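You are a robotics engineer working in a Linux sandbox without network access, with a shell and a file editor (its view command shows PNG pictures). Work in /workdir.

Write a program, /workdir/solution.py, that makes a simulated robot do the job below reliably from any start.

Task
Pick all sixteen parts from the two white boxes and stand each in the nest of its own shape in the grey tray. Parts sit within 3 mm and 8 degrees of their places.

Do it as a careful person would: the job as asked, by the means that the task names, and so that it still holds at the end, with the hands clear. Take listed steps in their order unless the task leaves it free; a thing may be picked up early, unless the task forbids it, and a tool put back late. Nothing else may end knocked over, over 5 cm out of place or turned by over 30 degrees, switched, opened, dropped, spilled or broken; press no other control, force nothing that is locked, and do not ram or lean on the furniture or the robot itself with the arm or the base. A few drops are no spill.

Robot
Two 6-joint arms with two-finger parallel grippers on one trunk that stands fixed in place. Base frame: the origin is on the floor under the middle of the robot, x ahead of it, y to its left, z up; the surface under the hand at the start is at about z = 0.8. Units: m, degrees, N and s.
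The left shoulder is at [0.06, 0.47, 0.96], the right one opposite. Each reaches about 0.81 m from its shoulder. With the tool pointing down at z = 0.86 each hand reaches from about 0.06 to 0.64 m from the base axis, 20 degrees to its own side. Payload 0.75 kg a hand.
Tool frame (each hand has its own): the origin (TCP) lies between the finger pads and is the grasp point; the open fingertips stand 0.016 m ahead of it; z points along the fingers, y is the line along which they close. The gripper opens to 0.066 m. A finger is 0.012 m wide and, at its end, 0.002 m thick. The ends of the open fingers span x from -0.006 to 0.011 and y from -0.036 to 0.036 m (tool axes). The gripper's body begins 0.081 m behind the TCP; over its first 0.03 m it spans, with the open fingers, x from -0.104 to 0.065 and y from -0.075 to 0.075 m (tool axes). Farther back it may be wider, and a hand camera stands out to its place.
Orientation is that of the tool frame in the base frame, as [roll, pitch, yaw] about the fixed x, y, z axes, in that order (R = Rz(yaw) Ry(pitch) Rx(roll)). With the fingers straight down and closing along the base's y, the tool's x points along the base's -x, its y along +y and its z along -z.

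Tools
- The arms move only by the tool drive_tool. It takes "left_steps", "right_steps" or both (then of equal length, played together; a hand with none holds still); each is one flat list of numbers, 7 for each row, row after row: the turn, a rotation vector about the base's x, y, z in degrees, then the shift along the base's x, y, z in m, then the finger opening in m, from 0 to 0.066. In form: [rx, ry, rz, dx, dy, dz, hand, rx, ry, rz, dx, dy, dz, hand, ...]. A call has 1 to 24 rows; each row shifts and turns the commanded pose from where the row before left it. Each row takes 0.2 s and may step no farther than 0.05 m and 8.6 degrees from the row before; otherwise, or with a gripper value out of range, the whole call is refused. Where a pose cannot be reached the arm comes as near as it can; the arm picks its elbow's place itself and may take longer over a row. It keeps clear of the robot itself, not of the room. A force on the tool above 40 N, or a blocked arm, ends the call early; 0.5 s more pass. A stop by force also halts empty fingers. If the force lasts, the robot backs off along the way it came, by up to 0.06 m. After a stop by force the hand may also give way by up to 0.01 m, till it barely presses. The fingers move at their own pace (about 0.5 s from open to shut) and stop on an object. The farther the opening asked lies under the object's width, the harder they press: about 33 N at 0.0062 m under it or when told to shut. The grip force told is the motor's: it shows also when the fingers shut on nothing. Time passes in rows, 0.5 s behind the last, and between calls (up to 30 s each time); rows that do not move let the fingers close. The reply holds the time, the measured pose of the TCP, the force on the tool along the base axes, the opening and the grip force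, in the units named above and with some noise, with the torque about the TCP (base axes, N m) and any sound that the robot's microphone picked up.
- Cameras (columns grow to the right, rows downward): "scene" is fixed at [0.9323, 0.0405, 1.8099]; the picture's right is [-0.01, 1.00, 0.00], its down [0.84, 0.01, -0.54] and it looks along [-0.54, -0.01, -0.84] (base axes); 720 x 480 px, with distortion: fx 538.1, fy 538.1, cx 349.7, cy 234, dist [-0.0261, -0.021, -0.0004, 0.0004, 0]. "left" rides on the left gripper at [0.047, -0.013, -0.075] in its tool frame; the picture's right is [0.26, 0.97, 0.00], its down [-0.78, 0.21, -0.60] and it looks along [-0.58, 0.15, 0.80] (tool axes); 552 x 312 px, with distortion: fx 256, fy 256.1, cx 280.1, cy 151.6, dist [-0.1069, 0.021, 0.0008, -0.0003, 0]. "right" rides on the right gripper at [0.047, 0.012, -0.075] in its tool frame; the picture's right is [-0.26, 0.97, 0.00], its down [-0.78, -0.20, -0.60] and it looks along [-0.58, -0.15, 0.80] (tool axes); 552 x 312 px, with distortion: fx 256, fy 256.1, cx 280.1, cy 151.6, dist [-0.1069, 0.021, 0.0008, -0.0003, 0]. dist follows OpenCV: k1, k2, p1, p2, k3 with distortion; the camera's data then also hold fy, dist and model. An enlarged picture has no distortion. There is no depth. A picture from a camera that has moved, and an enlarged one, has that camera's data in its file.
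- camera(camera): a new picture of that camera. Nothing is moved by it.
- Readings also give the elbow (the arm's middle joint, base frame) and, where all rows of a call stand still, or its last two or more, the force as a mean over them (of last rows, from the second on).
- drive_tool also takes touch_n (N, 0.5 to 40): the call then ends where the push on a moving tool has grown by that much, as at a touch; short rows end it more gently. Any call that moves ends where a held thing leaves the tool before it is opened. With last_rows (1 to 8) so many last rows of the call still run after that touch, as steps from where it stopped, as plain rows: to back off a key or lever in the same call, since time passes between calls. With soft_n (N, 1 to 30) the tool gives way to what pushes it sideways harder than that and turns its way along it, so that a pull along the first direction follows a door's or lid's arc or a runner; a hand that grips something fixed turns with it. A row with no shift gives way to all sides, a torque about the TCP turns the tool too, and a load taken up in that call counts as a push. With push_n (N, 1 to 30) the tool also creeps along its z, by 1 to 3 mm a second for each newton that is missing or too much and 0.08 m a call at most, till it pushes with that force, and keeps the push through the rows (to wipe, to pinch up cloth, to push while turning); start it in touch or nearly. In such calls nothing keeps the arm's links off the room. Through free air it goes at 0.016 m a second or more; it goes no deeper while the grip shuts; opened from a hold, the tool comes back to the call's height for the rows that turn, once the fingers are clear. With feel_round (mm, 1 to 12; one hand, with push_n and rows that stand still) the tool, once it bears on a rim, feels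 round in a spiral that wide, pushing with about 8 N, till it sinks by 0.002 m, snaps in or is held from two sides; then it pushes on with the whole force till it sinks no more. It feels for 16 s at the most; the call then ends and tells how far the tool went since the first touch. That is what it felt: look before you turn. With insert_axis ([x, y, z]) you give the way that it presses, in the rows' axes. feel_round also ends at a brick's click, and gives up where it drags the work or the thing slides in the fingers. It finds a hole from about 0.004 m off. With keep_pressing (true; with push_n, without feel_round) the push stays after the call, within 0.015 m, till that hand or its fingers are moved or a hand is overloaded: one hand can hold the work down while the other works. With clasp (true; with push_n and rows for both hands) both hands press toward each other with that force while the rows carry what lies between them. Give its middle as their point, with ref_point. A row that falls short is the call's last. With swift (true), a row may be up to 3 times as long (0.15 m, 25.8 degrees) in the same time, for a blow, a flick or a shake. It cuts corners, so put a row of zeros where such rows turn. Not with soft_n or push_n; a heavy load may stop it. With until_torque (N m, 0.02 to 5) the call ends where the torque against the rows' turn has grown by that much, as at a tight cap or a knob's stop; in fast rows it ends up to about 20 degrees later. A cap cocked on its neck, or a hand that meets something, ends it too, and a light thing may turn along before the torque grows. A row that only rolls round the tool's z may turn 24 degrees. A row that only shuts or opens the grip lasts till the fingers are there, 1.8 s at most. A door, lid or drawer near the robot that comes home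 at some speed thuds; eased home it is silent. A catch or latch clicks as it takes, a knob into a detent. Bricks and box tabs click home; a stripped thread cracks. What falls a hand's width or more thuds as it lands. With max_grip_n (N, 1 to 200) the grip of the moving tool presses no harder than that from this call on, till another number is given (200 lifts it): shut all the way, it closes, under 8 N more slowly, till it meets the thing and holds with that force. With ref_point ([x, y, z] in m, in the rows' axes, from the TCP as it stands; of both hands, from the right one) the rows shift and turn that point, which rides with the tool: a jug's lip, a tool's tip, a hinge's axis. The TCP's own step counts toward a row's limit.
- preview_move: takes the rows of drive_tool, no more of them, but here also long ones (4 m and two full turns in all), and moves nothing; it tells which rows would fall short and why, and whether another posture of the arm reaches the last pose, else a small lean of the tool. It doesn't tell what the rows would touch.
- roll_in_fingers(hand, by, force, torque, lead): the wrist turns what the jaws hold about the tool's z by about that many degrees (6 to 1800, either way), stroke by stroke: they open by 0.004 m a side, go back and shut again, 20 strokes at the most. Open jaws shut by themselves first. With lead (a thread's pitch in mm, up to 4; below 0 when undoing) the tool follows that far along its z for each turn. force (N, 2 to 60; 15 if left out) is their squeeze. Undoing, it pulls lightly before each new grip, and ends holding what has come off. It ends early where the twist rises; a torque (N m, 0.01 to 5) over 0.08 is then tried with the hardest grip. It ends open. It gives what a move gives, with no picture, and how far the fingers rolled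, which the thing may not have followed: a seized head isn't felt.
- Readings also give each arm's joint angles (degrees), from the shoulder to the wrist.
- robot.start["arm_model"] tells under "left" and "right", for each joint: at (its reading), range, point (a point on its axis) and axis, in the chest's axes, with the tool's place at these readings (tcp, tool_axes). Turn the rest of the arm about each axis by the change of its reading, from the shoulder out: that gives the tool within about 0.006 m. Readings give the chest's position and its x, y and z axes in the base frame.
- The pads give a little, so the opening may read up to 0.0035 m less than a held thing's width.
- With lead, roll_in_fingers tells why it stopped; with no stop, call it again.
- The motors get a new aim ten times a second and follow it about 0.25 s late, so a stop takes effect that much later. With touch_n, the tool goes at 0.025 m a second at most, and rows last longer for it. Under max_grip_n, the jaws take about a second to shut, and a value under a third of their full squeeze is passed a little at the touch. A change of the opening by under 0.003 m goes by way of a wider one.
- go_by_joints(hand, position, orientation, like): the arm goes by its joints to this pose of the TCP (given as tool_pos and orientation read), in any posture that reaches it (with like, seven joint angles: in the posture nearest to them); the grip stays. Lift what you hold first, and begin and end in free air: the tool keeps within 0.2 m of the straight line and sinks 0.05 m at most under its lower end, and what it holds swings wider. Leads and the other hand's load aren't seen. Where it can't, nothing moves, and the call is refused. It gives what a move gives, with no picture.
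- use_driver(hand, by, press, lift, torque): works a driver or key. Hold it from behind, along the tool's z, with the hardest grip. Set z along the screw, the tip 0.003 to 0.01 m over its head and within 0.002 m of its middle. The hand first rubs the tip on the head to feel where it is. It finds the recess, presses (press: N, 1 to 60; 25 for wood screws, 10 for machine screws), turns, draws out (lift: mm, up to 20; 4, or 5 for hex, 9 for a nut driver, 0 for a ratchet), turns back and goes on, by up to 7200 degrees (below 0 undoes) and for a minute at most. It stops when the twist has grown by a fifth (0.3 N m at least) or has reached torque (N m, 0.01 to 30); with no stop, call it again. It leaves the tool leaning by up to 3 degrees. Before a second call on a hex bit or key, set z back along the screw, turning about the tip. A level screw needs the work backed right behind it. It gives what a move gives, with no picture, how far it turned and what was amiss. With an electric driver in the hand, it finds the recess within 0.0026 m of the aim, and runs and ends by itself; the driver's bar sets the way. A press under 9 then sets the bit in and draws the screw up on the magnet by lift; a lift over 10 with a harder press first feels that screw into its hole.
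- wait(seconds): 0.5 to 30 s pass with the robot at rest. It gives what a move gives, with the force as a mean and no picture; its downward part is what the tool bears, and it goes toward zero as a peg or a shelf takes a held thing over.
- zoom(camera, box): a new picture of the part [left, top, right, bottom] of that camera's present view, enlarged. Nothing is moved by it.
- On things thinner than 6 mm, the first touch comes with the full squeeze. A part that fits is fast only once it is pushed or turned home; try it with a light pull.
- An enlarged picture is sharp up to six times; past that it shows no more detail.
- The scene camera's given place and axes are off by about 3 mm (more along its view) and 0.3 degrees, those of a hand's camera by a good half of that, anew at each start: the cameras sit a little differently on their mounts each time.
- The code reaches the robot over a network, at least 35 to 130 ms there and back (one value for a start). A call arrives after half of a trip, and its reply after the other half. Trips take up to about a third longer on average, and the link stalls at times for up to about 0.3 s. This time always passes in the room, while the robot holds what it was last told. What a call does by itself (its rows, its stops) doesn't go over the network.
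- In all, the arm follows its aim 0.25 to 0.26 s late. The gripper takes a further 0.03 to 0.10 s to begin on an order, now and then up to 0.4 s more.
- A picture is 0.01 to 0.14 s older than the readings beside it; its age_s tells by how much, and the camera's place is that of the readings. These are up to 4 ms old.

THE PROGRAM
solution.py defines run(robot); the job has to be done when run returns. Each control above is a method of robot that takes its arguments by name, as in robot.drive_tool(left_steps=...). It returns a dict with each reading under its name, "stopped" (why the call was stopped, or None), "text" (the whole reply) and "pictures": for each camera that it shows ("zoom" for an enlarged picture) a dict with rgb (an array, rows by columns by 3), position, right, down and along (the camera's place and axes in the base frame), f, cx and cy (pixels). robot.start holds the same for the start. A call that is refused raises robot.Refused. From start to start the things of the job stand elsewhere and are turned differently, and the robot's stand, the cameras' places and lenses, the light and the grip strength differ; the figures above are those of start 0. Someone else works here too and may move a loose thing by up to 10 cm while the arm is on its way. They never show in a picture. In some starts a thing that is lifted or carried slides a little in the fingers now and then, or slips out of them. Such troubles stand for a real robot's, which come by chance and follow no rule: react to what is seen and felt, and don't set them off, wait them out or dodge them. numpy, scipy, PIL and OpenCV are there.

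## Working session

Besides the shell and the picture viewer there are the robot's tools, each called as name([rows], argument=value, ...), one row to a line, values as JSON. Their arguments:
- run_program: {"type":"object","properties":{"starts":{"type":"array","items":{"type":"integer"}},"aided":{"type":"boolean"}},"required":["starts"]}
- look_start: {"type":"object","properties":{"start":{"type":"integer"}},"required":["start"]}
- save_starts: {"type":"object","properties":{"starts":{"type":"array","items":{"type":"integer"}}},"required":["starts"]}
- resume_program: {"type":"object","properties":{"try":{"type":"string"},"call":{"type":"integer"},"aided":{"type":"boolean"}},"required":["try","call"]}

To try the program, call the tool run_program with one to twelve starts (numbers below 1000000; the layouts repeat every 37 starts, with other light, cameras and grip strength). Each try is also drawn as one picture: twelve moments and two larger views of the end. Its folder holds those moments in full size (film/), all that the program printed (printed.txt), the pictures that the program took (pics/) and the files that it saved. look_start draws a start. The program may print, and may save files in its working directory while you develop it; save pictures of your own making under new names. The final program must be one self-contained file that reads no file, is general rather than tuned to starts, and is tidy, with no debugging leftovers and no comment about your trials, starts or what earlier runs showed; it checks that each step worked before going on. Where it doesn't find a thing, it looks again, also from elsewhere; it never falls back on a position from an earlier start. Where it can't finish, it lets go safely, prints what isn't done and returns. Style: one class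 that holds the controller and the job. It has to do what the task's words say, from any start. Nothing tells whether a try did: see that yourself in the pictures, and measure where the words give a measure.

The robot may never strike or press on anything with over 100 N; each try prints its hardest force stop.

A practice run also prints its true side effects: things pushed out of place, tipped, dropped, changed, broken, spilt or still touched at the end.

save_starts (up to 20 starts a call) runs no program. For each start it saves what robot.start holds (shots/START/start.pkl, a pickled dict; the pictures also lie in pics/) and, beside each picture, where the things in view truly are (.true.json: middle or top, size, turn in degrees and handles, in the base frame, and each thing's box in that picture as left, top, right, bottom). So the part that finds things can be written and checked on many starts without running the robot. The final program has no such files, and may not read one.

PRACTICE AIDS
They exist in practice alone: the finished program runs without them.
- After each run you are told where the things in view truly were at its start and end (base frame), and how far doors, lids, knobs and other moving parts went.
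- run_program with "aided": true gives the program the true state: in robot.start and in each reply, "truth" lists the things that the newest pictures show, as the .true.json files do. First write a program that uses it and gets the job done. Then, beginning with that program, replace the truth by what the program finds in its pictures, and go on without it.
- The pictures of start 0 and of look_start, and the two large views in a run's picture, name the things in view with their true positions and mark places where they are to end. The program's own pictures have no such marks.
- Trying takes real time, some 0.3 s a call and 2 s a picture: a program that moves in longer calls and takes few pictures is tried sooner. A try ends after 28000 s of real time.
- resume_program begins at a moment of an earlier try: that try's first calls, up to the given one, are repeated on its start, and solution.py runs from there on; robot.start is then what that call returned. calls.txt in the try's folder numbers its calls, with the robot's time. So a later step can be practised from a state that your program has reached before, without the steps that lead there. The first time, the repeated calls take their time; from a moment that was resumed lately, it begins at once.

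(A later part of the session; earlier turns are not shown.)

run_program(starts=[0], aided=true)

```text
start 0: the program ran to its end; ended at 1 s after 12 calls; force stops 0; side effects: none; picture: runs/004_start0/film.png
truly, at the start (base frame, m): grey nest tray middle [0.41, -0.04, 0.811], turned -90.0 degrees; hex spacer middle [0.445, -0.432, 0.822], turned 63.0 degrees; hex spacer middle [0.501, 0.157, 0.818], turned 1.0 degrees; hex spacer middle [0.283, 0.022, 0.818], turned 132.0 degrees; round billet middle [0.322, 0.417, 0.819], turned -37.0 degrees; round billet middle [0.43, 0.215, 0.823], turned -26.0 degrees; guide pin middle [0.482, 0.302, 0.825], turned 102.0 degrees; guide pin middle [0.427, 0.429, 0.821], turned 121.0 degrees; square block middle [0.529, -0.355, 0.823], turned -111.0 degrees; square block middle [0.323, -0.404, 0.824], turned -173.0 degrees; corner stop middle [0.281, 0.14, 0.818], turned -83.0 degrees; corner stop middle [0.652, -0.226, 0.818], turned -17.0 degrees; clamp wedge middle [0.458, 0.479, 0.818], turned 130.0 degrees; clamp wedge middle [0.462, -0.354, 0.822], turned 64.0 degrees; feed cam middle [0.301, -0.539, 0.818], turned -80.0 degrees; feed cam middle [0.53, -0.491, 0.818], turned 86.0 degrees
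truly, at the end (base frame, m): grey nest tray middle [0.41, -0.04, 0.811], turned -90.0 degrees; hex spacer middle [0.445, -0.432, 0.822], turned 63.0 degrees; hex spacer middle [0.501, 0.157, 0.818], turned 1.0 degrees; hex spacer middle [0.283, 0.022, 0.818], turned 132.0 degrees; round billet middle [0.322, 0.417, 0.819], turned -37.0 degrees; round billet middle [0.43, 0.215, 0.823], turned -26.0 degrees; guide pin middle [0.482, 0.302, 0.825], turned 102.0 degrees; guide pin middle [0.427, 0.429, 0.821], turned 121.0 degrees; square block middle [0.529, -0.355, 0.823], turned -111.0 degrees; square block middle [0.323, -0.404, 0.824], turned -173.0 degrees; corner stop middle [0.281, 0.14, 0.818], turned -83.0 degrees; corner stop middle [0.652, -0.226, 0.818], turned -17.0 degrees; clamp wedge middle [0.458, 0.479, 0.818], turned 130.0 degrees; clamp wedge middle [0.462, -0.354, 0.822], turned 64.0 degrees; feed cam middle [0.301, -0.539, 0.818], turned -80.0 degrees; feed cam middle [0.53, -0.491, 0.818], turned 86.0 degrees
; it has an f, cx and cy of its own 0.7531061172485352
scene [390, 265, 510, 345] {'position': array([0.9323, 0.0405, 1.8099]), 'right': array([-0.0114,  0.9999,  0.    ]), 'down': array([ 0.8425,  0.0096, -0.5386]), 'along': array([-0.5386, -0.0061, -0.8426]), 'f': 3214.3, 'cx': -240.9, 'cy': -184.6, 'age_s': 0.105, 'rgb': (482, 720, 3)} 5.97 times; it has an f, cx and cy of its own 0.6643974781036377
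scene [480, 235, 600, 315] {'position': array([0.9323, 0.0405, 1.8099]), 'right': array([-0.0114,  0.9999,  0.    ]), 'down': array([ 0.8425,  0.0096, -0.5386]), 'along': array([-0.5386, -0.0061, -0.8426]), 'f': 3185.0, 'cx': -772.2, 'cy': -3.7, 'age_s': 0.098, 'rgb': (482, 720, 3)} 5.92 times; it has an f, cx and cy of its own 0.7814545631408691
scene [320, 200, 440, 280] {'position': array([0.9323, 0.0405, 1.8099]), 'right': array([-0.0114,  0.9999,  0.    ]), 'down': array([ 0.8425,  0.0096, -0.5386]), 'along': array([-0.5386, -0.0061, -0.8426]), 'f': 3225.7, 'cx': 178.1, 'cy': 204.9, 'age_s': 0.102, 'rgb': (482, 720, 3)} 5.99 times; it has an f, cx and cy of its own 0.973107099533081
left [0, 0, 276, 156] {'position': array([0.2896, 0.0917, 1.0923]), 'right': array([-0.2505,  0.968 ,  0.0157]), 'down': array([0.7848, 0.1935, 0.5888]), 'along': array([ 0.5669,  0.1599, -0.8081]), 'f': 444.2, 'cx': 559.1, 'cy': 304.9, 'age_s': 0.028, 'rgb': (315, 552, 3)} 1.74 times; it has an f, cx and cy of its own 0.5176253318786621
left [0, 0, 552, 312] {'position': array([0.2896, 0.0917, 1.0923]), 'right': array([-0.2505,  0.968 ,  0.0157]), 'down': array([0.7848, 0.1935, 0.5888]), 'along': array([ 0.5669,  0.1599, -0.8081]), 'f': 222.5, 'cx': 280.0, 'cy': 153.9, 'age_s': 0.022, 'rgb': (315, 552, 3)} 0.87 times; it has an f, cx and cy of its own 0.5969507694244385
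scene [0, 300, 240, 460] {'position': array([0.9323, 0.0405, 1.8099]), 'right': array([-0.0114,  0.9999,  0.    ]), 'down': array([ 0.8425,  0.0096, -0.5386]), 'along': array([-0.5386, -0.0061, -0.8426]), 'f': 1555.3, 'cx': 1037.7, 'cy': -190.0, 'age_s': 0.103, 'rgb': (482, 720, 3)} 2.89 times; it has an f, cx and cy of its own 1.069028377532959
scene [100, 200, 150, 400] {'position': array([0.9323, 0.0405, 1.8099]), 'right': array([-0.0114,  0.9999,  0.    ]), 'down': array([ 0.8425,  0.0096, -0.5386]), 'along': array([-0.5386, -0.0061, -0.8426]), 'f': 1283.6, 'cx': 900.3, 'cy': 81.4, 'age_s': 0.096, 'rgb': (482, 720, 3)} 2.39 times; it has an f, cx and cy of its own 0.8571548461914062
['Refused', 'start']
```

```bash
cd /workdir; ls runs/004_start0 runs/004_start0/pics; cat runs/004_start0/calls.txt | head -5; python3 -c "
import pkgutil; print([m.name for m in pkgutil.iter_modules() if 'site-packages' in str(m.module_finder)])
import pickle
o=pickle.load(open('runs/004_start0/out.pkl','rb'))
print(o[3].keys()); print(o[3].get('truth')); print(o[10].get('truth'))
import cv2,numpy as np
I=[r['pictures']['zoom']['rgb'][:,:,::-1] for r in o]
cv2.imwrite('view/a.png',np.vstack([np.hstack(I[1:3]),np.hstack(I[3:5])]))
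cv2.imwrite('view/b.png',np.vstack([np.hstack(I[5:7]),np.hstack([I[7],I[10]])]))
"
```

```text
runs/004_start0:
calls.txt
film
film.png
out.pkl
pics
printed.txt
solution.py

runs/004_start0/pics:
000_left.json
000_left.png
000_right.json
000_right.png
000_scene.json
000_scene.png
001_zoom.json
001_zoom.png
002_zoom.json
002_zoom.png
003_zoom.json
003_zoom.png
004_zoom.json
004_zoom.png
005_zoom.json
005_zoom.png
006_zoom.json
006_zoom.png
007_zoom.json
007_zoom.png
008_zoom.json
008_zoom.png
009_zoom.json
009_zoom.png
010_zoom.json
010_zoom.png
011_zoom.json
011_zoom.png
012_zoom.json
012_zoom.png
1 0.1 s zoom
2 0.1 s zoom
3 0.2 s zoom
4 0.2 s zoom
5 0.3 s zoom
['OpenGL', 'PIL', 'absl', 'etils', 'fsspec', 'glfw', 'importlib_resources', 'mujoco', 'numpy', 'scipy', 'typing_extensions', 'zipp']
dict_keys(['stopped', 'text', '5.87 times; it has an f, cx and cy of its own', 'truth', 'pictures'])
[{'name': 'grey nest tray', 'centre': [0.41, -0.04, 0.811], 'size': [0.344, 0.176, 0.022], 'yaw': -90.0, 'tilt': 0, 'foot_top_z': [0.8, 0.822]}, {'name': 'hex spacer', 'centre': [0.445, -0.432, 0.822], 'size': [0.026, 0.023, 0.036], 'yaw': 63.0, 'tilt': 0, 'foot_top_z': [0.804, 0.84]}, {'name': 'hex spacer', 'centre': [0.501, 0.157, 0.818], 'size': [0.026, 0.023, 0.036], 'yaw': 1.0, 'tilt': 0, 'foot_top_z': [0.8, 0.836]}, {'name': 'hex spacer', 'centre': [0.283, 0.022, 0.818], 'size': [0.026, 0.023, 0.036], 'yaw': 132.0, 'tilt': 0, 'foot_top_z': [0.8, 0.836]}, {'name': 'round billet', 'centre': [0.322, 0.417, 0.819], 'size': [0.03, 0.03, 0.038], 'yaw': -37.0, 'tilt': 0, 'foot_top_z': [0.8, 0.838]}, {'name': 'round billet', 'centre': [0.43, 0.215, 0.823], 'size': [0.03, 0.03, 0.038], 'yaw': -26.0, 'tilt': 0, 'foot_top_z': [0.804, 0.842]}, {'name': 'guide pin', 'centre': [0.482, 0.302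, 0.825], 'size': [0.018, 0.018, 0.042], 'yaw': 102.0, 'tilt': 0, 'foot_top_z': [0.804, 0.846]}, {'name': 'guide pin', 'centre': [0.427, 0.429, 0.821], 'size': [0.018, 0.018, 0.042], 'yaw': 121.0, 'tilt': 0, 'foot_top_z': [0.8, 0.842]}, {'name': 'square block', 'centre': [0.529, -0.355, 0.823], 'size': [0.026, 0.026, 0.04], 'yaw': -111.0, 'tilt': 20, 'foot_top_z': [0.8, 0.846]}, {'name': 'square block', 'centre': [0.323, -0.404, 0.824], 'size': [0.026, 0.026, 0.04], 'yaw': -173.0, 'tilt': 0, 'foot_top_z': [0.804, 0.844]}, {'name': 'corner stop', 'centre': [0.281, 0.14, 0.818], 'size': [0.03, 0.03, 0.036], 'yaw': -83.0, 'tilt': 0, 'foot_top_z': [0.8, 0.836]}, {'name': 'corner stop', 'centre': [0.652, -0.226, 0.818], 'size': [0.03, 0.03, 0.036], 'yaw': -17.0, 'tilt': 0, 'foot_top_z': [0.8, 0.836]}, {'name': 'clamp wedge', 'centre': [0.458, 0.479, 0.818], 'size': [0.034, 0.026, 0.036], 'yaw': 130.0, 'tilt': 0, 'foot_top_z': [0.8, 0.836]}, {'name': 'clamp wedge', 'centre': [0.462, -0.354, 0.822], 'size': [0.034, 0.026, 0.036], 'yaw': 64.0, 'tilt': 0, 'foot_top_z': [0.804, 0.84]}, {'name': 'feed cam', 'centre': [0.301, -0.539, 0.818], 'size': [0.034, 0.025, 0.036], 'yaw': -80.0, 'tilt': 0, 'foot_top_z': [0.8, 0.836]}, {'name': 'feed cam', 'centre': [0.53, -0.491, 0.818], 'size': [0.034, 0.025, 0.036], 'yaw': 86.0, 'tilt': 0, 'foot_top_z': [0.8, 0.836]}]
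[{'name': 'grey nest tray', 'centre': [0.41, -0.04, 0.811], 'size': [0.344, 0.176, 0.022], 'yaw': -90.0, 'tilt': 0, 'foot_top_z': [0.8, 0.822]}, {'name': 'hex spacer', 'centre': [0.445, -0.432, 0.822], 'size': [0.026, 0.023, 0.036], 'yaw': 63.0, 'tilt': 0, 'foot_top_z': [0.804, 0.84]}, {'name': 'hex spacer', 'centre': [0.501, 0.157, 0.818], 'size': [0.026, 0.023, 0.036], 'yaw': 1.0, 'tilt': 0, 'foot_top_z': [0.8, 0.836]}, {'name': 'hex spacer', 'centre': [0.283, 0.022, 0.818], 'size': [0.026, 0.023, 0.036], 'yaw': 132.0, 'tilt': 0, 'foot_top_z': [0.8, 0.836]}, {'name': 'round billet', 'centre': [0.322, 0.417, 0.819], 'size': [0.03, 0.03, 0.038], 'yaw': -37.0, 'tilt': 0, 'foot_top_z': [0.8, 0.838]}, {'name': 'round billet', 'centre': [0.43, 0.215, 0.823], 'size': [0.03, 0.03, 0.038], 'yaw': -26.0, 'tilt': 0, 'foot_top_z': [0.804, 0.842]}, {'name': 'guide pin', 'centre': [0.482, 0.302, 0.825], 'size': [0.018, 0.018, 0.042], 'yaw': 102.0, 'tilt': 0, 'foot_top_z': [0.804, 0.846]}, {'name': 'guide pin', 'centre': [0.427, 0.429, 0.821], 'size': [0.018, 0.018, 0.042], 'yaw': 121.0, 'tilt': 0, 'foot_top_z': [0.8, 0.842]}, {'name': 'square block', 'centre': [0.529, -0.355, 0.823], 'size': [0.026, 0.026, 0.04], 'yaw': -111.0, 'tilt': 20, 'foot_top_z': [0.8, 0.846]}, {'name': 'square block', 'centre': [0.323, -0.404, 0.824], 'size': [0.026, 0.026, 0.04], 'yaw': -173.0, 'tilt': 0, 'foot_top_z': [0.804, 0.844]}, {'name': 'corner stop', 'centre': [0.281, 0.14, 0.818], 'size': [0.03, 0.03, 0.036], 'yaw': -83.0, 'tilt': 0, 'foot_top_z': [0.8, 0.836]}, {'name': 'corner stop', 'centre': [0.652, -0.226, 0.818], 'size': [0.03, 0.03, 0.036], 'yaw': -17.0, 'tilt': 0, 'foot_top_z': [0.8, 0.836]}, {'name': 'clamp wedge', 'centre': [0.458, 0.479, 0.818], 'size': [0.034, 0.026, 0.036], 'yaw': 130.0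, 'tilt': 0, 'foot_top_z': [0.8, 0.836]}, {'name': 'clamp wedge', 'centre': [0.462, -0.354, 0.822], 'size': [0.034, 0.026, 0.036], 'yaw': 64.0, 'tilt': 0, 'foot_top_z': [0.804, 0.84]}, {'name': 'feed cam', 'centre': [0.301, -0.539, 0.818], 'size': [0.034, 0.025, 0.036], 'yaw': -80.0, 'tilt': 0, 'foot_top_z': [0.8, 0.836]}, {'name': 'feed cam', 'centre': [0.53, -0.491, 0.818], 'size': [0.034, 0.025, 0.036], 'yaw': 86.0, 'tilt': 0, 'foot_top_z': [0.8, 0.836]}]
```

View /workdir/view/a.png

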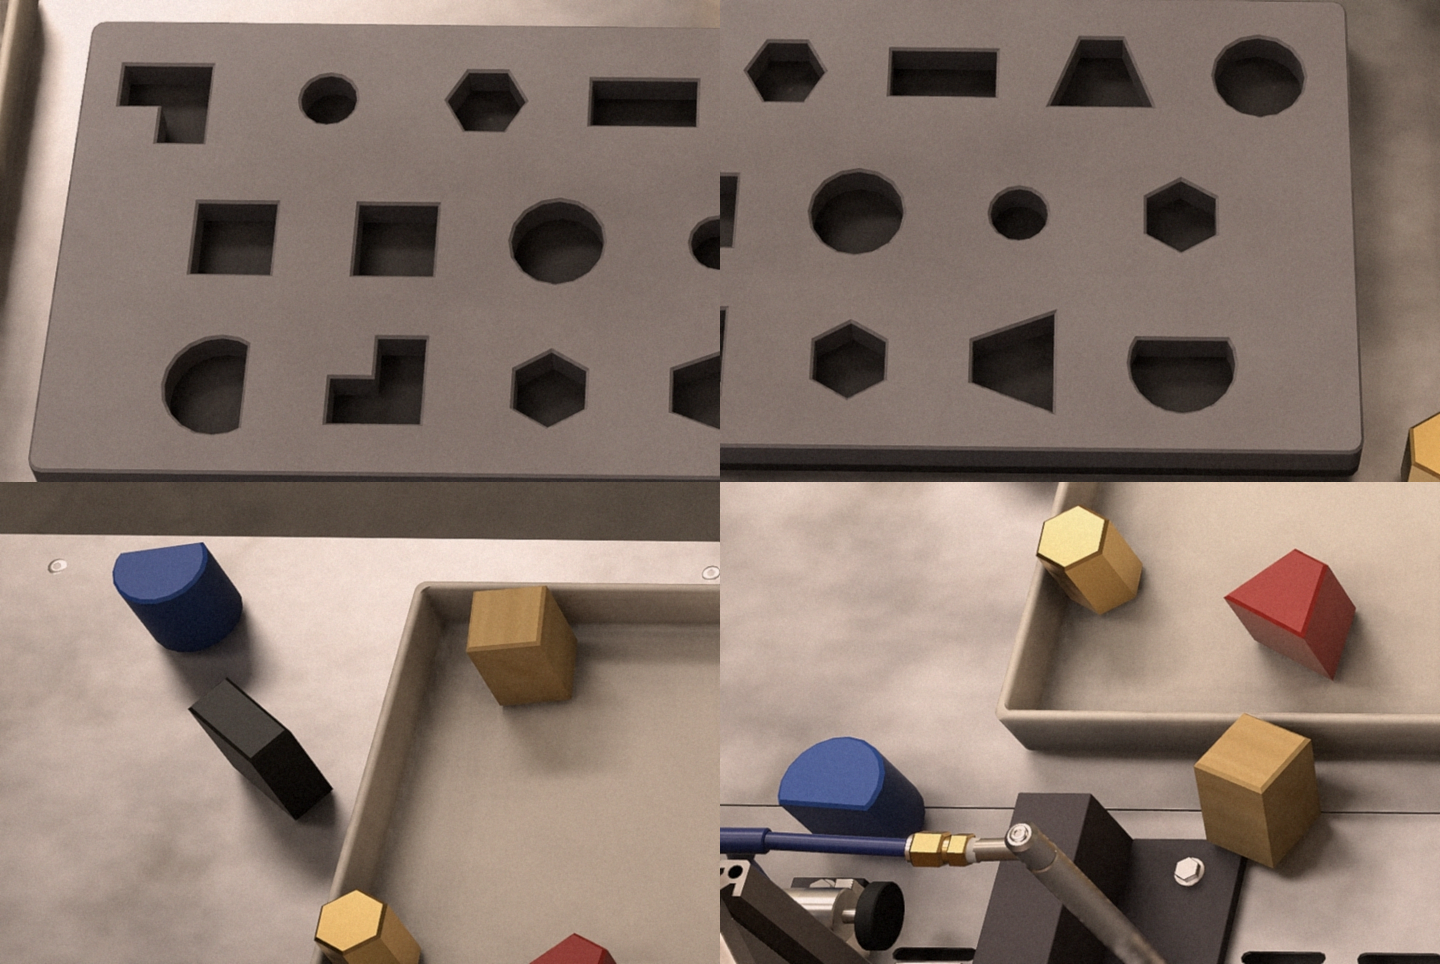

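View /workdir/view/b.png

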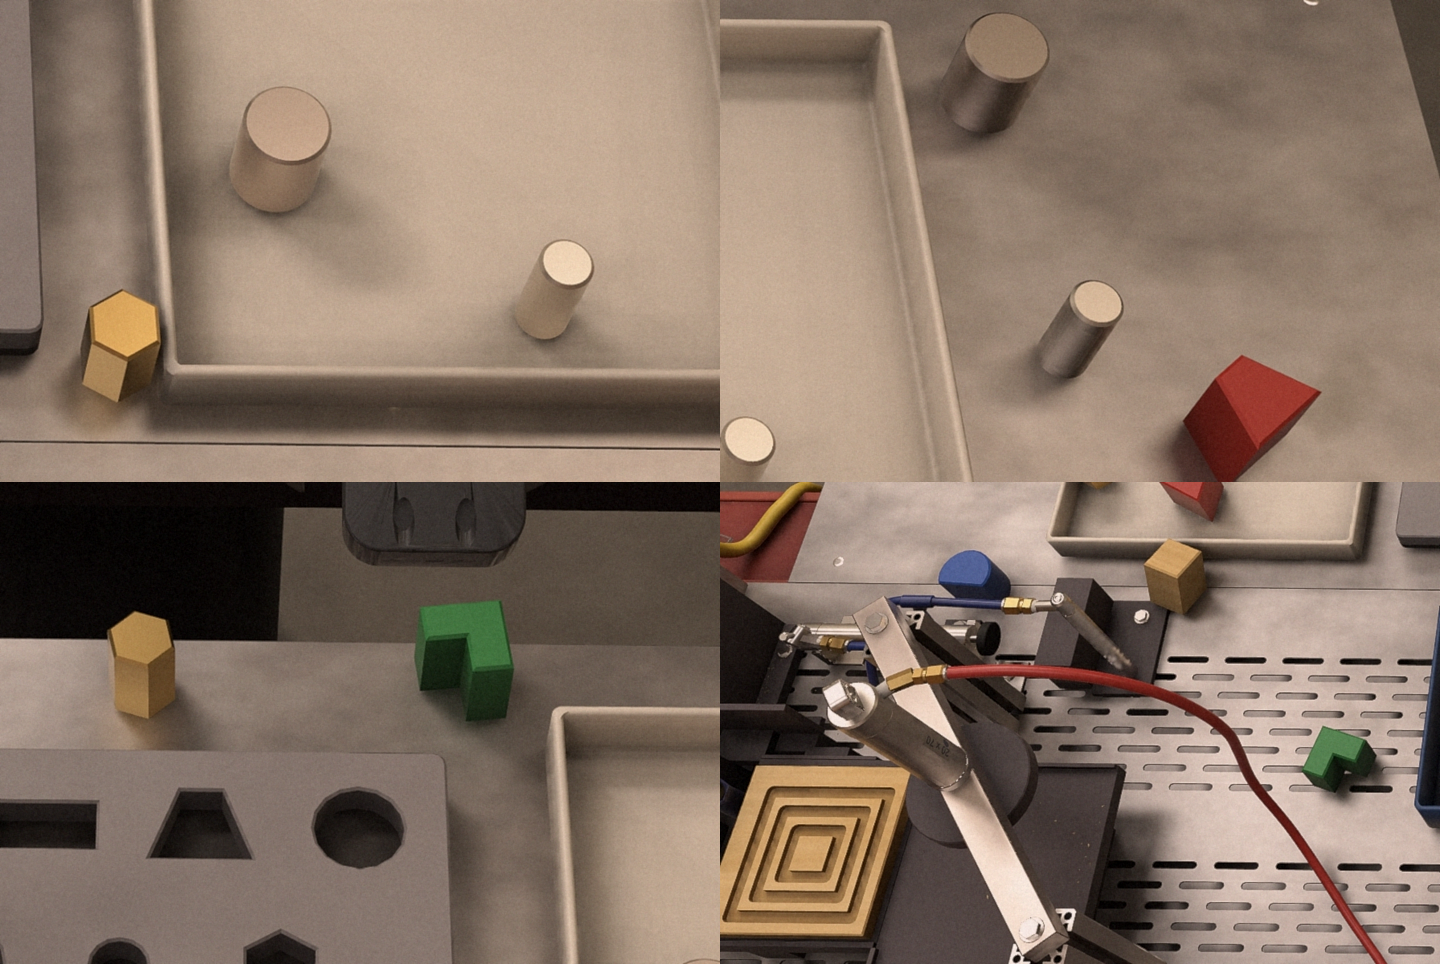

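```bash
cd /workdir; cat > dev/common.py <<'E'
import pickle,json,numpy as np,cv2
from scipy.spatial.transform import Rotation as Rot
def camR(p):
    R=np.stack([p['right'],p['down'],p['along']],1); u,_,v=np.linalg.svd(R); return u@v
def proj(p,X):
    c=(np.asarray(X,float)-p['position'])@camR(p)
    x,y=c[...,0]/c[...,2],c[...,1]/c[...,2]
    if 'dist' in p:
        k1,k2,p1,p2,k3=p['dist']; r=x*x+y*y; g=1+k1*r+k2*r*r+k3*r**3
        x,y=x*g+2*p1*x*y+p2*(r+2*x*x),y*g+p1*(r+2*y*y)+2*p2*x*y
    return np.stack([p['f']*x+p['cx'],p.get('fy',p['f'])*y+p['cy']],-1)
def ortho(p,x0,x1,y0,y1,z,res):
    xs=np.arange(x0,x1,res); ys=np.arange(y0,y1,res)
    X,Y=np.meshgrid(xs,ys,indexing='ij')
    uv=proj(p,np.stack([X,Y,np.full_like(X,z)],-1)).astype(np.float32)
    return cv2.remap(p['rgb'],uv[...,0],uv[...,1],cv2.INTER_LINEAR)
def start(i): return pickle.load(open(f'/workdir/shots/{i}/start.pkl','rb'))
def truth(i): return json.load(open(f'/workdir/shots/{i}/pics/000_scene.true.json'))['things']
E
cat > dev/t1.py <<'E'
from common import *
import glob
o=pickle.load(open('runs/004_start0/out.pkl','rb'))
p=o[0]['pictures']['zoom']
res=0.00025
im=ortho(p,0.30,0.52,-0.23,0.15,0.822,res)
cv2.imwrite('view/a.png',im[:,:,::-1])
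g=cv2.GaussianBlur(cv2.cvtColor(im,cv2.COLOR_RGB2GRAY),(0,0),1)
top=np.median(g[200:700,200:1300]); print(top)
cs,_=cv2.findContours((g<top*0.83).astype(np.uint8),cv2.RETR_LIST,cv2.CHAIN_APPROX_NONE)
for c in cs:
    a=cv2.contourArea(c)*res*res*1e6
    if 150<a<1200:
        c=c[:,0]; x=(0.30+c[:,1]*res-0.41)*1e3; y=(-0.23+c[:,0]*res+0.04)*1e3
        print(round(a),'x %.1f %.1f y %.1f %.1f'%(x.min(),x.max(),y.min(),y.max()),'mid %.1f %.1f size %.1f %.1f'%((x.min()+x.max())/2,(y.min()+y.max())/2,np.ptp(x),np.ptp(y)))
names={}
for f in glob.glob('shots/*/pics/*.true.json'):
    for t in json.load(open(f))['things']: names.setdefault((t['name'],tuple(t['size'])),[]).append(f)
for k,v in names.items(): print(k,len(v))
E
python3 dev/t1.py
```

```text
119.0
851 x 50.8 78.8 y 91.5 128.0 mid 64.8 109.8 size 28.0 36.5
562 x 45.8 74.8 y -15.0 10.8 mid 60.3 -2.1 size 29.0 25.7
853 x 41.8 78.5 y -132.2 -104.5 mid 60.1 -118.4 size 36.8 27.7
770 x 41.3 79.0 y 38.2 67.5 mid 60.1 52.9 size 37.8 29.2
867 x 41.0 74.2 y -77.0 -43.8 mid 57.6 -60.4 size 33.3 33.2
349 x -6.2 15.3 y 43.3 64.3 mid 4.5 53.8 size 21.5 21.0
565 x -10.0 19.0 y 97.0 122.8 mid 4.5 109.9 size 29.0 25.8
845 x -10.2 19.3 y -72.5 -43.3 mid 4.5 -57.9 size 29.5 29.2
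832 x -10.2 18.7 y -128.5 -99.2 mid 4.3 -113.9 size 29.0 29.2
871 x -12.5 21.3 y -19.0 14.8 mid 4.4 -2.1 size 33.8 33.8
770 x -61.2 -41.2 y 6.5 45.5 mid -51.2 26.0 size 20.0 39.0
340 x -61.7 -40.8 y -96.5 -75.5 mid -51.2 -86.0 size 21.0 21.0
549 x -64.0 -38.5 y -44.5 -15.5 mid -51.2 -30.0 size 25.5 29.0
837 x -65.2 -32.2 y -160.8 -128.0 mid -48.7 -144.4 size 33.0 32.8
779 x -66.7 -37.5 y 62.8 101.0 mid -52.1 81.9 size 29.2 38.2
852 x -67.7 -34.2 y 121.0 154.0 mid -51.0 137.5 size 33.5 33.0
281 x -74.5 110.0 y -190.0 -186.8 mid 17.8 -188.4 size 184.5 3.2
578 x -110.0 -79.0 y 157.5 189.8 mid -94.5 173.6 size 31.0 32.2
588 x -110.0 -82.2 y 52.7 89.0 mid -96.1 70.9 size 27.8 36.3
('grey nest tray', (0.344, 0.176, 0.022)) 120
('hex spacer', (0.026, 0.023, 0.036)) 360
('round billet', (0.03, 0.03, 0.038)) 240
('guide pin', (0.018, 0.018, 0.042)) 240
('square block', (0.026, 0.026, 0.04)) 240
('corner stop', (0.03, 0.03, 0.036)) 240
('clamp wedge', (0.034, 0.026, 0.036)) 240
('feed cam', (0.034, 0.025, 0.036)) 240
```

View /workdir/view/a.png

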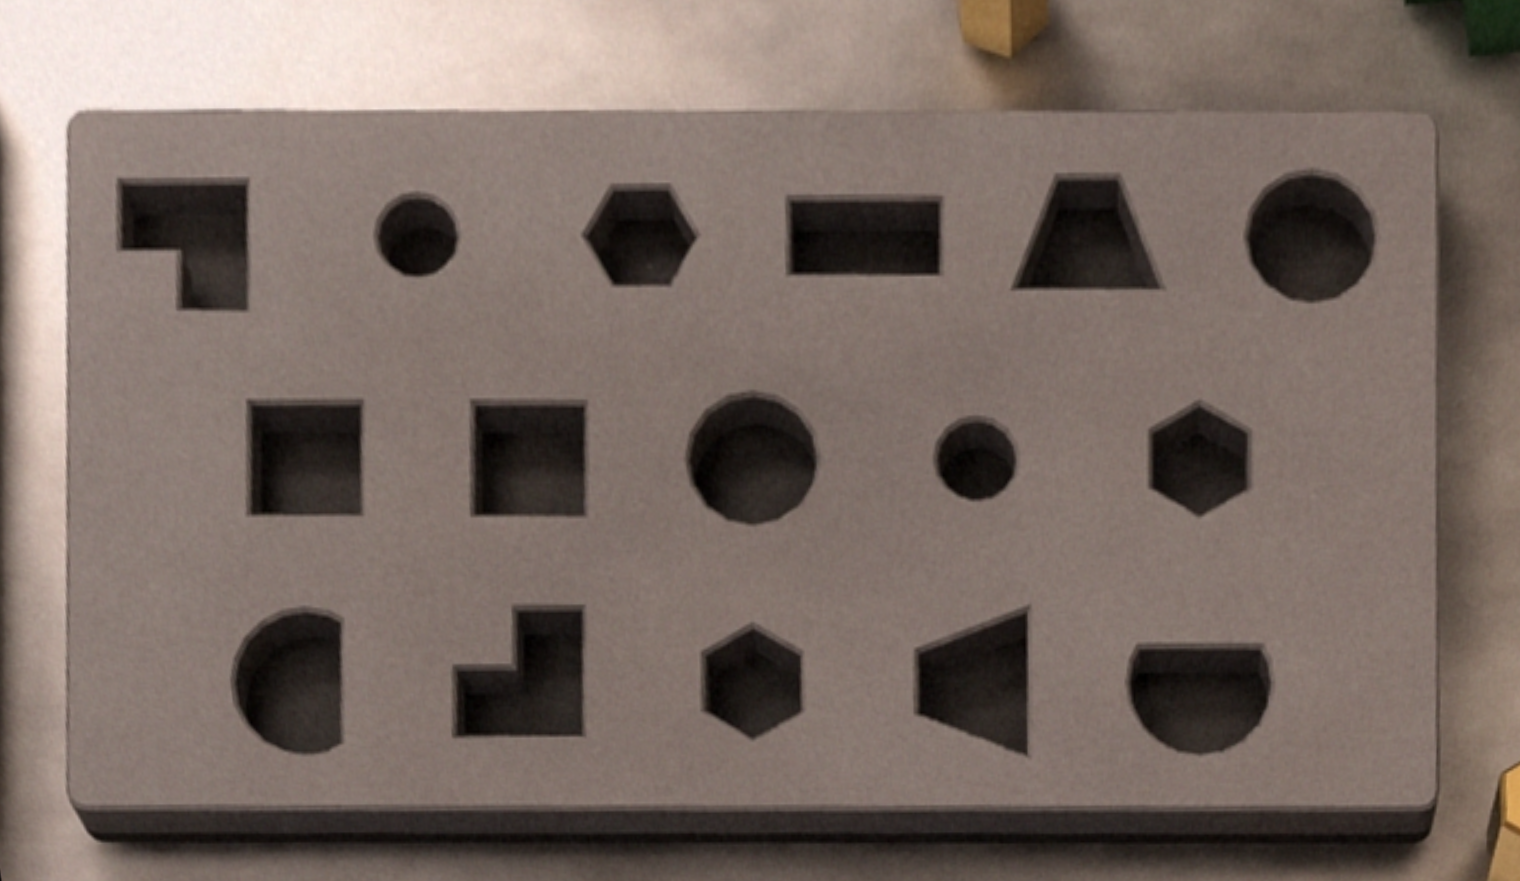

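```bash
cd /workdir; cat > dev/t2.py <<'E'
from common import *
res=0.002
def feat(i):
    p=start(i)['pictures']['scene']
    im=ortho(p,0.1,1.2,-0.9,0.9,0.805,res).astype(np.float32)
    f=np.log(im[...,0]+10)-np.log(im[...,2]+10)
    f=cv2.GaussianBlur(f,(0,0),1)-cv2.GaussianBlur(f,(0,0),6)
    return f,im
f0,im0=feat(0)
x0,x1,y0,y1=0.56,0.80,-0.05,0.5
T=f0[int((x0-.1)/res):int((x1-.1)/res),int((y0+.9)/res):int((y1+.9)/res)]
c0=np.array([(x0+x1)/2,(y0+y1)/2])
out={}
for i in range(40):
    f,im=feat(i); best=(-1,)
    for a in np.arange(-9,9.1,0.5):
        M=cv2.getRotationMatrix2D((T.shape[1]/2,T.shape[0]/2),a,1)
        r=cv2.matchTemplate(f,cv2.warpAffine(T,M,T.shape[::-1]),cv2.TM_CCORR_NORMED)
        _,m,_,l=cv2.minMaxLoc(r[150:330,330:540])
        if m>best[0]: best=(m,a,np.array([.1+(l[1]+150+T.shape[0]/2)*res,-.9+(l[0]+330+T.shape[1]/2)*res]))
    out[i]=(best[1],best[2],c0); print(i,round(best[0],2),best[1],(best[2]-c0).round(3),end=' | ')
pickle.dump(out,open('dev/frames.pkl','wb'))
res=0.001
p=start(10)['pictures']['scene']
im=ortho(start(0)['pictures']['scene'],0.2,0.85,-0.75,0.65,0.8,res)[:,:,::-1].copy()
col={'hex spacer':(0,200,255),'round billet':(255,255,255),'guide pin':(255,0,255),'square block':(0,100,160),'corner stop':(0,255,0),'clamp wedge':(0,0,255),'feed cam':(255,0,0),'grey nest tray':(0,0,0)}
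for i in range(37):
    a,c,_=out[i]; a=np.radians(a); R=np.array([[np.cos(a),-np.sin(a)],[np.sin(a),np.cos(a)]])
    for t in truth(i):
        q=R.T@(np.array(t['centre'][:2])-c)+c0
        u=(int((q[1]+.75)/res),int((q[0]-.2)/res))
        cv2.circle(im,u,4,col[t['name']],-1)
        if q[0]>0.5 and q[1]<-0.15 or t['tilt']>2: cv2.putText(im,str(i)+('*' if t['tilt']>2 else ''),(u[0]+4,u[1]),0,0.4,(0,255,255),1)
        if t['tilt']>2 or t['foot_top_z'][0] not in(0.8,0.804): print(i,t['name'],q.round(3),t['centre'],t['tilt'],t['foot_top_z'])
cv2.imwrite('view/a.png',im)
A=np.array([t['centre'] for i in range(37) for t in truth(i)])
print(A.min(0),A.max(0)); d=np.minimum(np.hypot(A[:,0]-.06,A[:,1]-.47),np.hypot(A[:,0]-.06,A[:,1]+.47)); print(np.sort(d)[:8].round(3),np.sort(d)[-25:].round(3))
E
python3 dev/t2.py
```

```text
0 1.0 0.0 [-0.    -0.001] | 1 0.38 0.5 [0.06  0.017] | 2 0.43 1.0 [0.102 0.071] | 3 0.66 -0.5 [0.042 0.045] | 4 0.56 -0.5 [-0.002  0.035] | 5 0.51 1.0 [ 0.1   -0.061] | 6 0.53 0.0 [-0.008 -0.065] | 7 0.77 0.0 [0.046 0.003] | 8 0.59 0.5 [-0.002  0.049] | 9 0.57 0.0 [0.044 0.107] | 10 0.85 -0.5 [-0.054 -0.095] | 11 0.49 0.0 [ 0.148 -0.081] | 12 0.61 0.0 [0.002 0.149] | 13 0.65 -0.5 [ 0.046 -0.011] | 14 0.56 0.0 [-0.004 -0.019] | 15 0.44 -0.5 [-0.056  0.069] | 16 0.64 0.0 [-0.006  0.011] | 17 0.84 0.0 [-0.008  0.057] | 18 0.64 0.0 [-0.012 -0.021] | 19 0.5 1.0 [0.054 0.091] | 20 0.8 0.0 [0.048 0.051] | 21 0.6 1.0 [ 0.156 -0.011] | 22 0.55 1.0 [0.046 0.087] | 23 0.71 -0.5 [ 0.042 -0.047] | 24 0.56 0.5 [ 0.102 -0.059] | 25 0.56 1.5 [0.048 0.051] | 26 0.61 -0.5 [-0.06  -0.107] | 27 0.48 0.0 [0.096 0.041] | 28 0.39 -0.5 [-0.062  0.033] | 29 0.76 0.5 [0.04  0.007] | 30 0.64 0.5 [-0.056  0.001] | 31 0.51 -0.5 [ 0.1   -0.023] | 32 0.62 -0.5 [ 0.04  -0.041] | 33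 0.75 -0.5 [-0.004 -0.045] | 34 0.69 0.0 [-0.01   0.011] | 35 0.44 1.0 [ 0.056 -0.073] | 36 0.61 -0.5 [0.092 0.003] | 37 0.81 0.0 [-0.     0.003] | 38 0.59 1.0 [0.046 0.051] | 39 0.68 -0.5 [0.088 0.107] | 0 square block [ 0.529 -0.354] [0.529, -0.355, 0.823] 20 [0.8, 0.846]
1 feed cam [ 0.552 -0.319] [0.617, -0.303, 0.822] 19 [0.799, 0.845]
5 square block [ 0.571 -0.319] [0.681, -0.382, 0.813] 90 [0.8, 0.826]
11 hex spacer [ 0.532 -0.341] [0.68, -0.422, 0.822] 16 [0.8, 0.844]
16 square block [ 0.563 -0.332] [0.557, -0.321, 0.813] 90 [0.8, 0.826]
19 square block [ 0.537 -0.343] [0.601, -0.254, 0.824] 20 [0.799, 0.85]
20 hex spacer [ 0.521 -0.493] [0.569, -0.442, 0.811] 90 [0.794, 0.828]
23 clamp wedge [ 0.567 -0.333] [0.604, -0.379, 0.813] 90 [0.8, 0.826]
24 square block [ 0.541 -0.337] [0.648, -0.397, 0.823] 22 [0.8, 0.846]
35 hex spacer [ 0.548 -0.356] [0.614, -0.431, 0.824] 0 [0.806, 0.842]
[ 0.225 -0.632  0.811] [0.726 0.599 0.825]
[0.165 0.181 0.185 0.219 0.225 0.227 0.229 0.232] [0.632 0.64  0.64  0.643 0.644 0.648 0.648 0.649 0.65  0.652 0.658 0.662
 0.666 0.669 0.67  0.676 0.68  0.683 0.684 0.699 0.704 0.705 0.708 0.71
 0.717]
```

View /workdir/view/a.png

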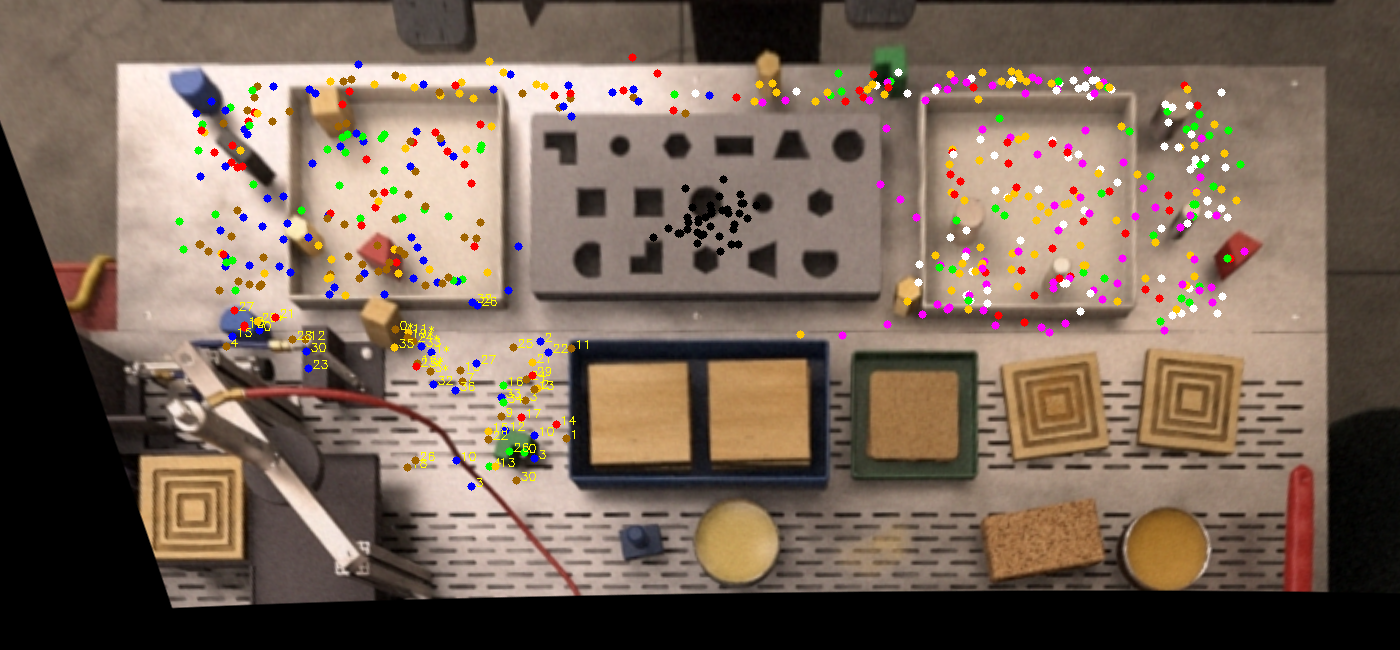

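```bash
cd /workdir; cat > solution.py <<'E'
import pickle, numpy as np, time
from scipy.spatial.transform import Rotation as Rot
def run(robot):
    out=[]
    st={'r':robot.start}
    cmd={h:(np.array(robot.start[h+'_tool_pos']),Rot.from_euler('xyz',robot.start[h+'_orientation'],degrees=True)) for h in('left','right')}
    def drive(h,rows,**k):
        t=time.time()
        r=robot.drive_tool(**{h+'_steps':[float(x) for x in np.ravel(rows)]},**k); st['r']=r
        r['wall']=time.time()-t
        return r
    def go(h,p,R,w=0.066):
        p0,R0=cmd[h]; d=np.array(p)-p0; rv=(R*R0.inv()).as_rotvec(degrees=True)
        n=int(max(np.linalg.norm(d)/0.03,np.linalg.norm(rv)/8))+1
        r=drive(h,[[*(rv/n),*(d/n),w]]*n); cmd[h]=(np.array(p),R)
        e=(Rot.from_euler('xyz',r[h+'_orientation'],degrees=True)*R.inv()).as_rotvec(degrees=True)
        print(h,np.round(p,4),'err',((np.array(r[h+'_tool_pos'])-p)*1e3).round(1),e.round(1),r[h+'_ft_force'],r['time_s'],r['stopped'],list(r['pictures']),round(r['wall'],1))
        return r
    def D(yaw,tilt=0): return Rot.from_euler('z',yaw,degrees=True)*Rot.from_euler('y',-tilt,degrees=True)*Rot.from_euler('xyz',[180,0,180],degrees=True)
    r=drive('left',[[0,0,0,0,0,0,0.066]]); print(r['text'])
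    go('right',[0.3,-0.4,1.0],D(0))
    r=robot.camera(camera='left'); print(r['text'])
    rng=np.random.default_rng(0)
    for h,sg in(('left',1),('right',-1)):
        for i in range(22):
            p=[0.39+rng.uniform(-.06,.04),-0.04+sg*0.08+rng.uniform(-.06,.06),rng.uniform(0.885,0.96)]
            r=go(h,p,D(-sg*45+rng.uniform(-85,85),rng.uniform(-10,35)))
            t=time.time()
            c=robot.camera(camera=h); out.append((h,cmd[h],r,c))
            if i<2: print(time.time()-t)
        if h=='left':
            p=np.array([0.40,0.05,0.9]); go(h,p,D(-40))
            for ax in range(3):
                for s in [1]*4+[-1]*6:
                    p=p.copy(); p[ax]+=0.001*s; go(h,p,D(-40))
            print(robot.preview_move(left_steps=[0,0,0,0.3,0,0,0.066])['text'])
        go(h,[0.3,sg*0.4,1.0],D(0))
    pickle.dump((robot.start,out),open('out.pkl','wb'))
E
```

```text
(no output)
```

run_program(starts=[14])

```text
start 14: the program ran to its end; ended at 155 s after 125 calls; force stops 0; side effects: none; picture: runs/005_start14/film.png
truly, at the start (base frame, m): grey nest tray middle [0.41, -0.04, 0.811], turned -90.0 degrees; hex spacer middle [0.292, -0.328, 0.818], turned -37.0 degrees; hex spacer middle [0.279, 0.282, 0.818], turned -77.0 degrees; hex spacer middle [0.28, -0.009, 0.818], turned 169.0 degrees; round billet middle [0.496, 0.201, 0.823], turned -146.0 degrees; round billet middle [0.492, 0.453, 0.819], turned 45.0 degrees; guide pin middle [0.475, 0.3, 0.825], turned 68.0 degrees; guide pin middle [0.52, 0.119, 0.821], turned 178.0 degrees; square block middle [0.307, -0.521, 0.82], turned 144.0 degrees; square block middle [0.458, -0.379, 0.824], turned -172.0 degrees; corner stop middle [0.412, 0.235, 0.822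], turned 32.0 degrees; corner stop middle [0.405, -0.344, 0.822], turned -68.0 degrees; clamp wedge middle [0.282, 0.415, 0.818], turned 129.0 degrees; clamp wedge middle [0.62, -0.212, 0.818], turned -120.0 degrees; feed cam middle [0.338, -0.327, 0.822], turned 97.0 degrees; feed cam middle [0.461, -0.519, 0.818], turned 150.0 degrees
truly, at the end (base frame, m): grey nest tray middle [0.41, -0.04, 0.811], turned -90.0 degrees; hex spacer middle [0.292, -0.328, 0.818], turned -37.0 degrees; hex spacer middle [0.279, 0.282, 0.818], turned -77.0 degrees; hex spacer middle [0.28, -0.009, 0.818], turned 169.0 degrees; round billet middle [0.496, 0.201, 0.823], turned -146.0 degrees; round billet middle [0.492, 0.453, 0.819], turned 45.0 degrees; guide pin middle [0.475, 0.3, 0.825], turned 68.0 degrees; guide pin middle [0.52, 0.119, 0.821], turned 178.0 degrees; square block middle [0.307, -0.521, 0.82], turned 144.0 degrees; square block middle [0.458, -0.379, 0.824], turned -172.0 degrees; corner stop middle [0.412, 0.235, 0.822], turned 32.0 degrees; corner stop middle [0.405, -0.344, 0.822], turned -68.0 degrees; clamp wedge middle [0.282, 0.415, 0.818], turned 129.0 degrees; clamp wedge middle [0.62, -0.212, 0.818], turned -120.0 degrees; feed cam middle [0.338, -0.327, 0.822], turned 97.0 degrees; feed cam middle [0.461, -0.519, 0.818], turned 150.0 degrees
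3.0, -0.5, 0.5] 90.4 None [] 2.4
right [ 0.3914 -0.1766  0.9389] err [-3.8 -5.2 -0.8] [-0.1 -0.   0.7] [-1.4, -2.7, -0.9] 92.9 None [] 2.6
1.2915263175964355
right [ 0.3813 -0.0685  0.89  ] err [-2.8 -4.4 -0.6] [-0.6  1.5 -0.4] [-4.0, -4.6, -0.8] 97.2 None [] 3.5
1.6038248538970947
right [ 0.3644 -0.1284  0.9575] err [-0.8 -1.6 -6.6] [-0.4  1.8  0.4] [2.8, 3.6, 0.2] 99.5 None [] 1.5
right [ 0.3542 -0.0734  0.9019] err [-3.8 -5.8 -0.8] [-0.1  0.2  0.1] [-3.3, -3.4, -0.6] 102.3 None [] 1.9
right [ 0.3886 -0.1135  0.9457] err [ -4.1  -2.9 -14.4] [-1.1  2.1 -0.1] [-0.6, 0.1, -3.1] 105.1 None [] 2.5
right [ 0.3713 -0.0818  0.932 ] err [-1.2 -4.6 -0.6] [-0.9  1.4 -0.2] [-3.4, -3.7, -0.3] 107.7 None [] 1.8
right [ 0.3853 -0.1087  0.9486] err [-1.6 -4.3 -0.8] [-0.1  0.   0.3] [-2.3, -3.6, -1.1] 112.1 None [] 3.6
right [ 0.421  -0.1748  0.9467] err [-0.9 -2.2 -6.8] [-0.3  1.   0.3] [2.1, 2.5, -0.3] 114.4 None [] 1.7
right [ 0.331  -0.1362  0.8909] err [-2.9 -6.3  0.2] [ 0.1  1.1 -0. ] [-1.7, -1.8, 0.6] 116.4 None [] 1.2
right [ 0.4003 -0.0667  0.8945] err [-2.3 -4.9 -2.2] [-0.3  1.9 -0.6] [-3.7, -4.5, -0.1] 118.3 None [] 1.0
right [ 0.3681 -0.1284  0.9217] err [ 0.6 -2.3 -6.7] [-1.4  1.7  0.2] [4.0, 2.3, -1.2] 120.1 None [] 1.1
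right [ 0.3609 -0.1476  0.9497] err [ 0.8 -1.2 -5. ] [-0.6  2.2  0.3] [2.9, 2.7, -0.2] 121.5 None [] 0.9
right [ 0.3644 -0.0606  0.9087] err [-2.8 -4.5 -2.2] [-0.2 -0.1  0.6] [-1.9, -3.8, -0.8] 125.3 None [] 2.3
right [ 0.4112 -0.0999  0.9569] err [-2.8 -3.4 -1.4] [-0.6  1.7  0.2] [-3.7, -2.6, -1.0] 129.5 None [] 2.6
right [ 0.4161 -0.1503  0.8956] err [-3.9 -1.5 -7.6] [-0.2  2.3  1. ] [3.6, 1.6, -1.0] 131.4 None [] 1.4
right [ 0.3467 -0.1325  0.9533] err [ -4.1  -3.8 -10.3] [-0.4  1.9  0.5] [0.2, -0.2, -1.8] 133.0 None [] 1.0
right [ 0.3494 -0.1169  0.9243] err [-4.3 -4.6  0. ] [-0.4 -0.1  0.6] [0.0, -2.6, 0.0] 136.1 None [] 2.2
right [ 0.3871 -0.1792  0.9429] err [-4.3 -3.2  1.2] [-0.5  1.9  0.4] [-2.3, -2.0, -1.2] 140.7 None [] 3.1
right [ 0.362  -0.1575  0.9354] err [-4.1 -5.6  1.7] [0.1 0.3 0.6] [-1.3, -3.0, -1.1] 144.9 None [] 2.7
right [ 0.3902 -0.0645  0.8904] err [-6.7 -7.3 -0.5] [-0.5  0.8  0.6] [-2.2, -0.6, 0.2] 147.1 None [] 1.9
right [ 0.3477 -0.1334  0.8897] err [-3.7 -5.8  2.8] [-0.1  1.6 -0.3] [-3.1, -2.5, -0.1] 149.3 None [] 1.6
right [ 0.3695 -0.0752  0.9204] err [-5.3 -4.7  0.1] [-0.9  1.1  0.4] [-3.4, -3.4, -0.5] 151.4 None [] 1.5
right [ 0.3 -0.4  1. ] err [-0.5  0.2  4.2] [0.9 0.2 0.2] [2.4, 0.2, 0.3] 155.3 None [] 3.5
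```

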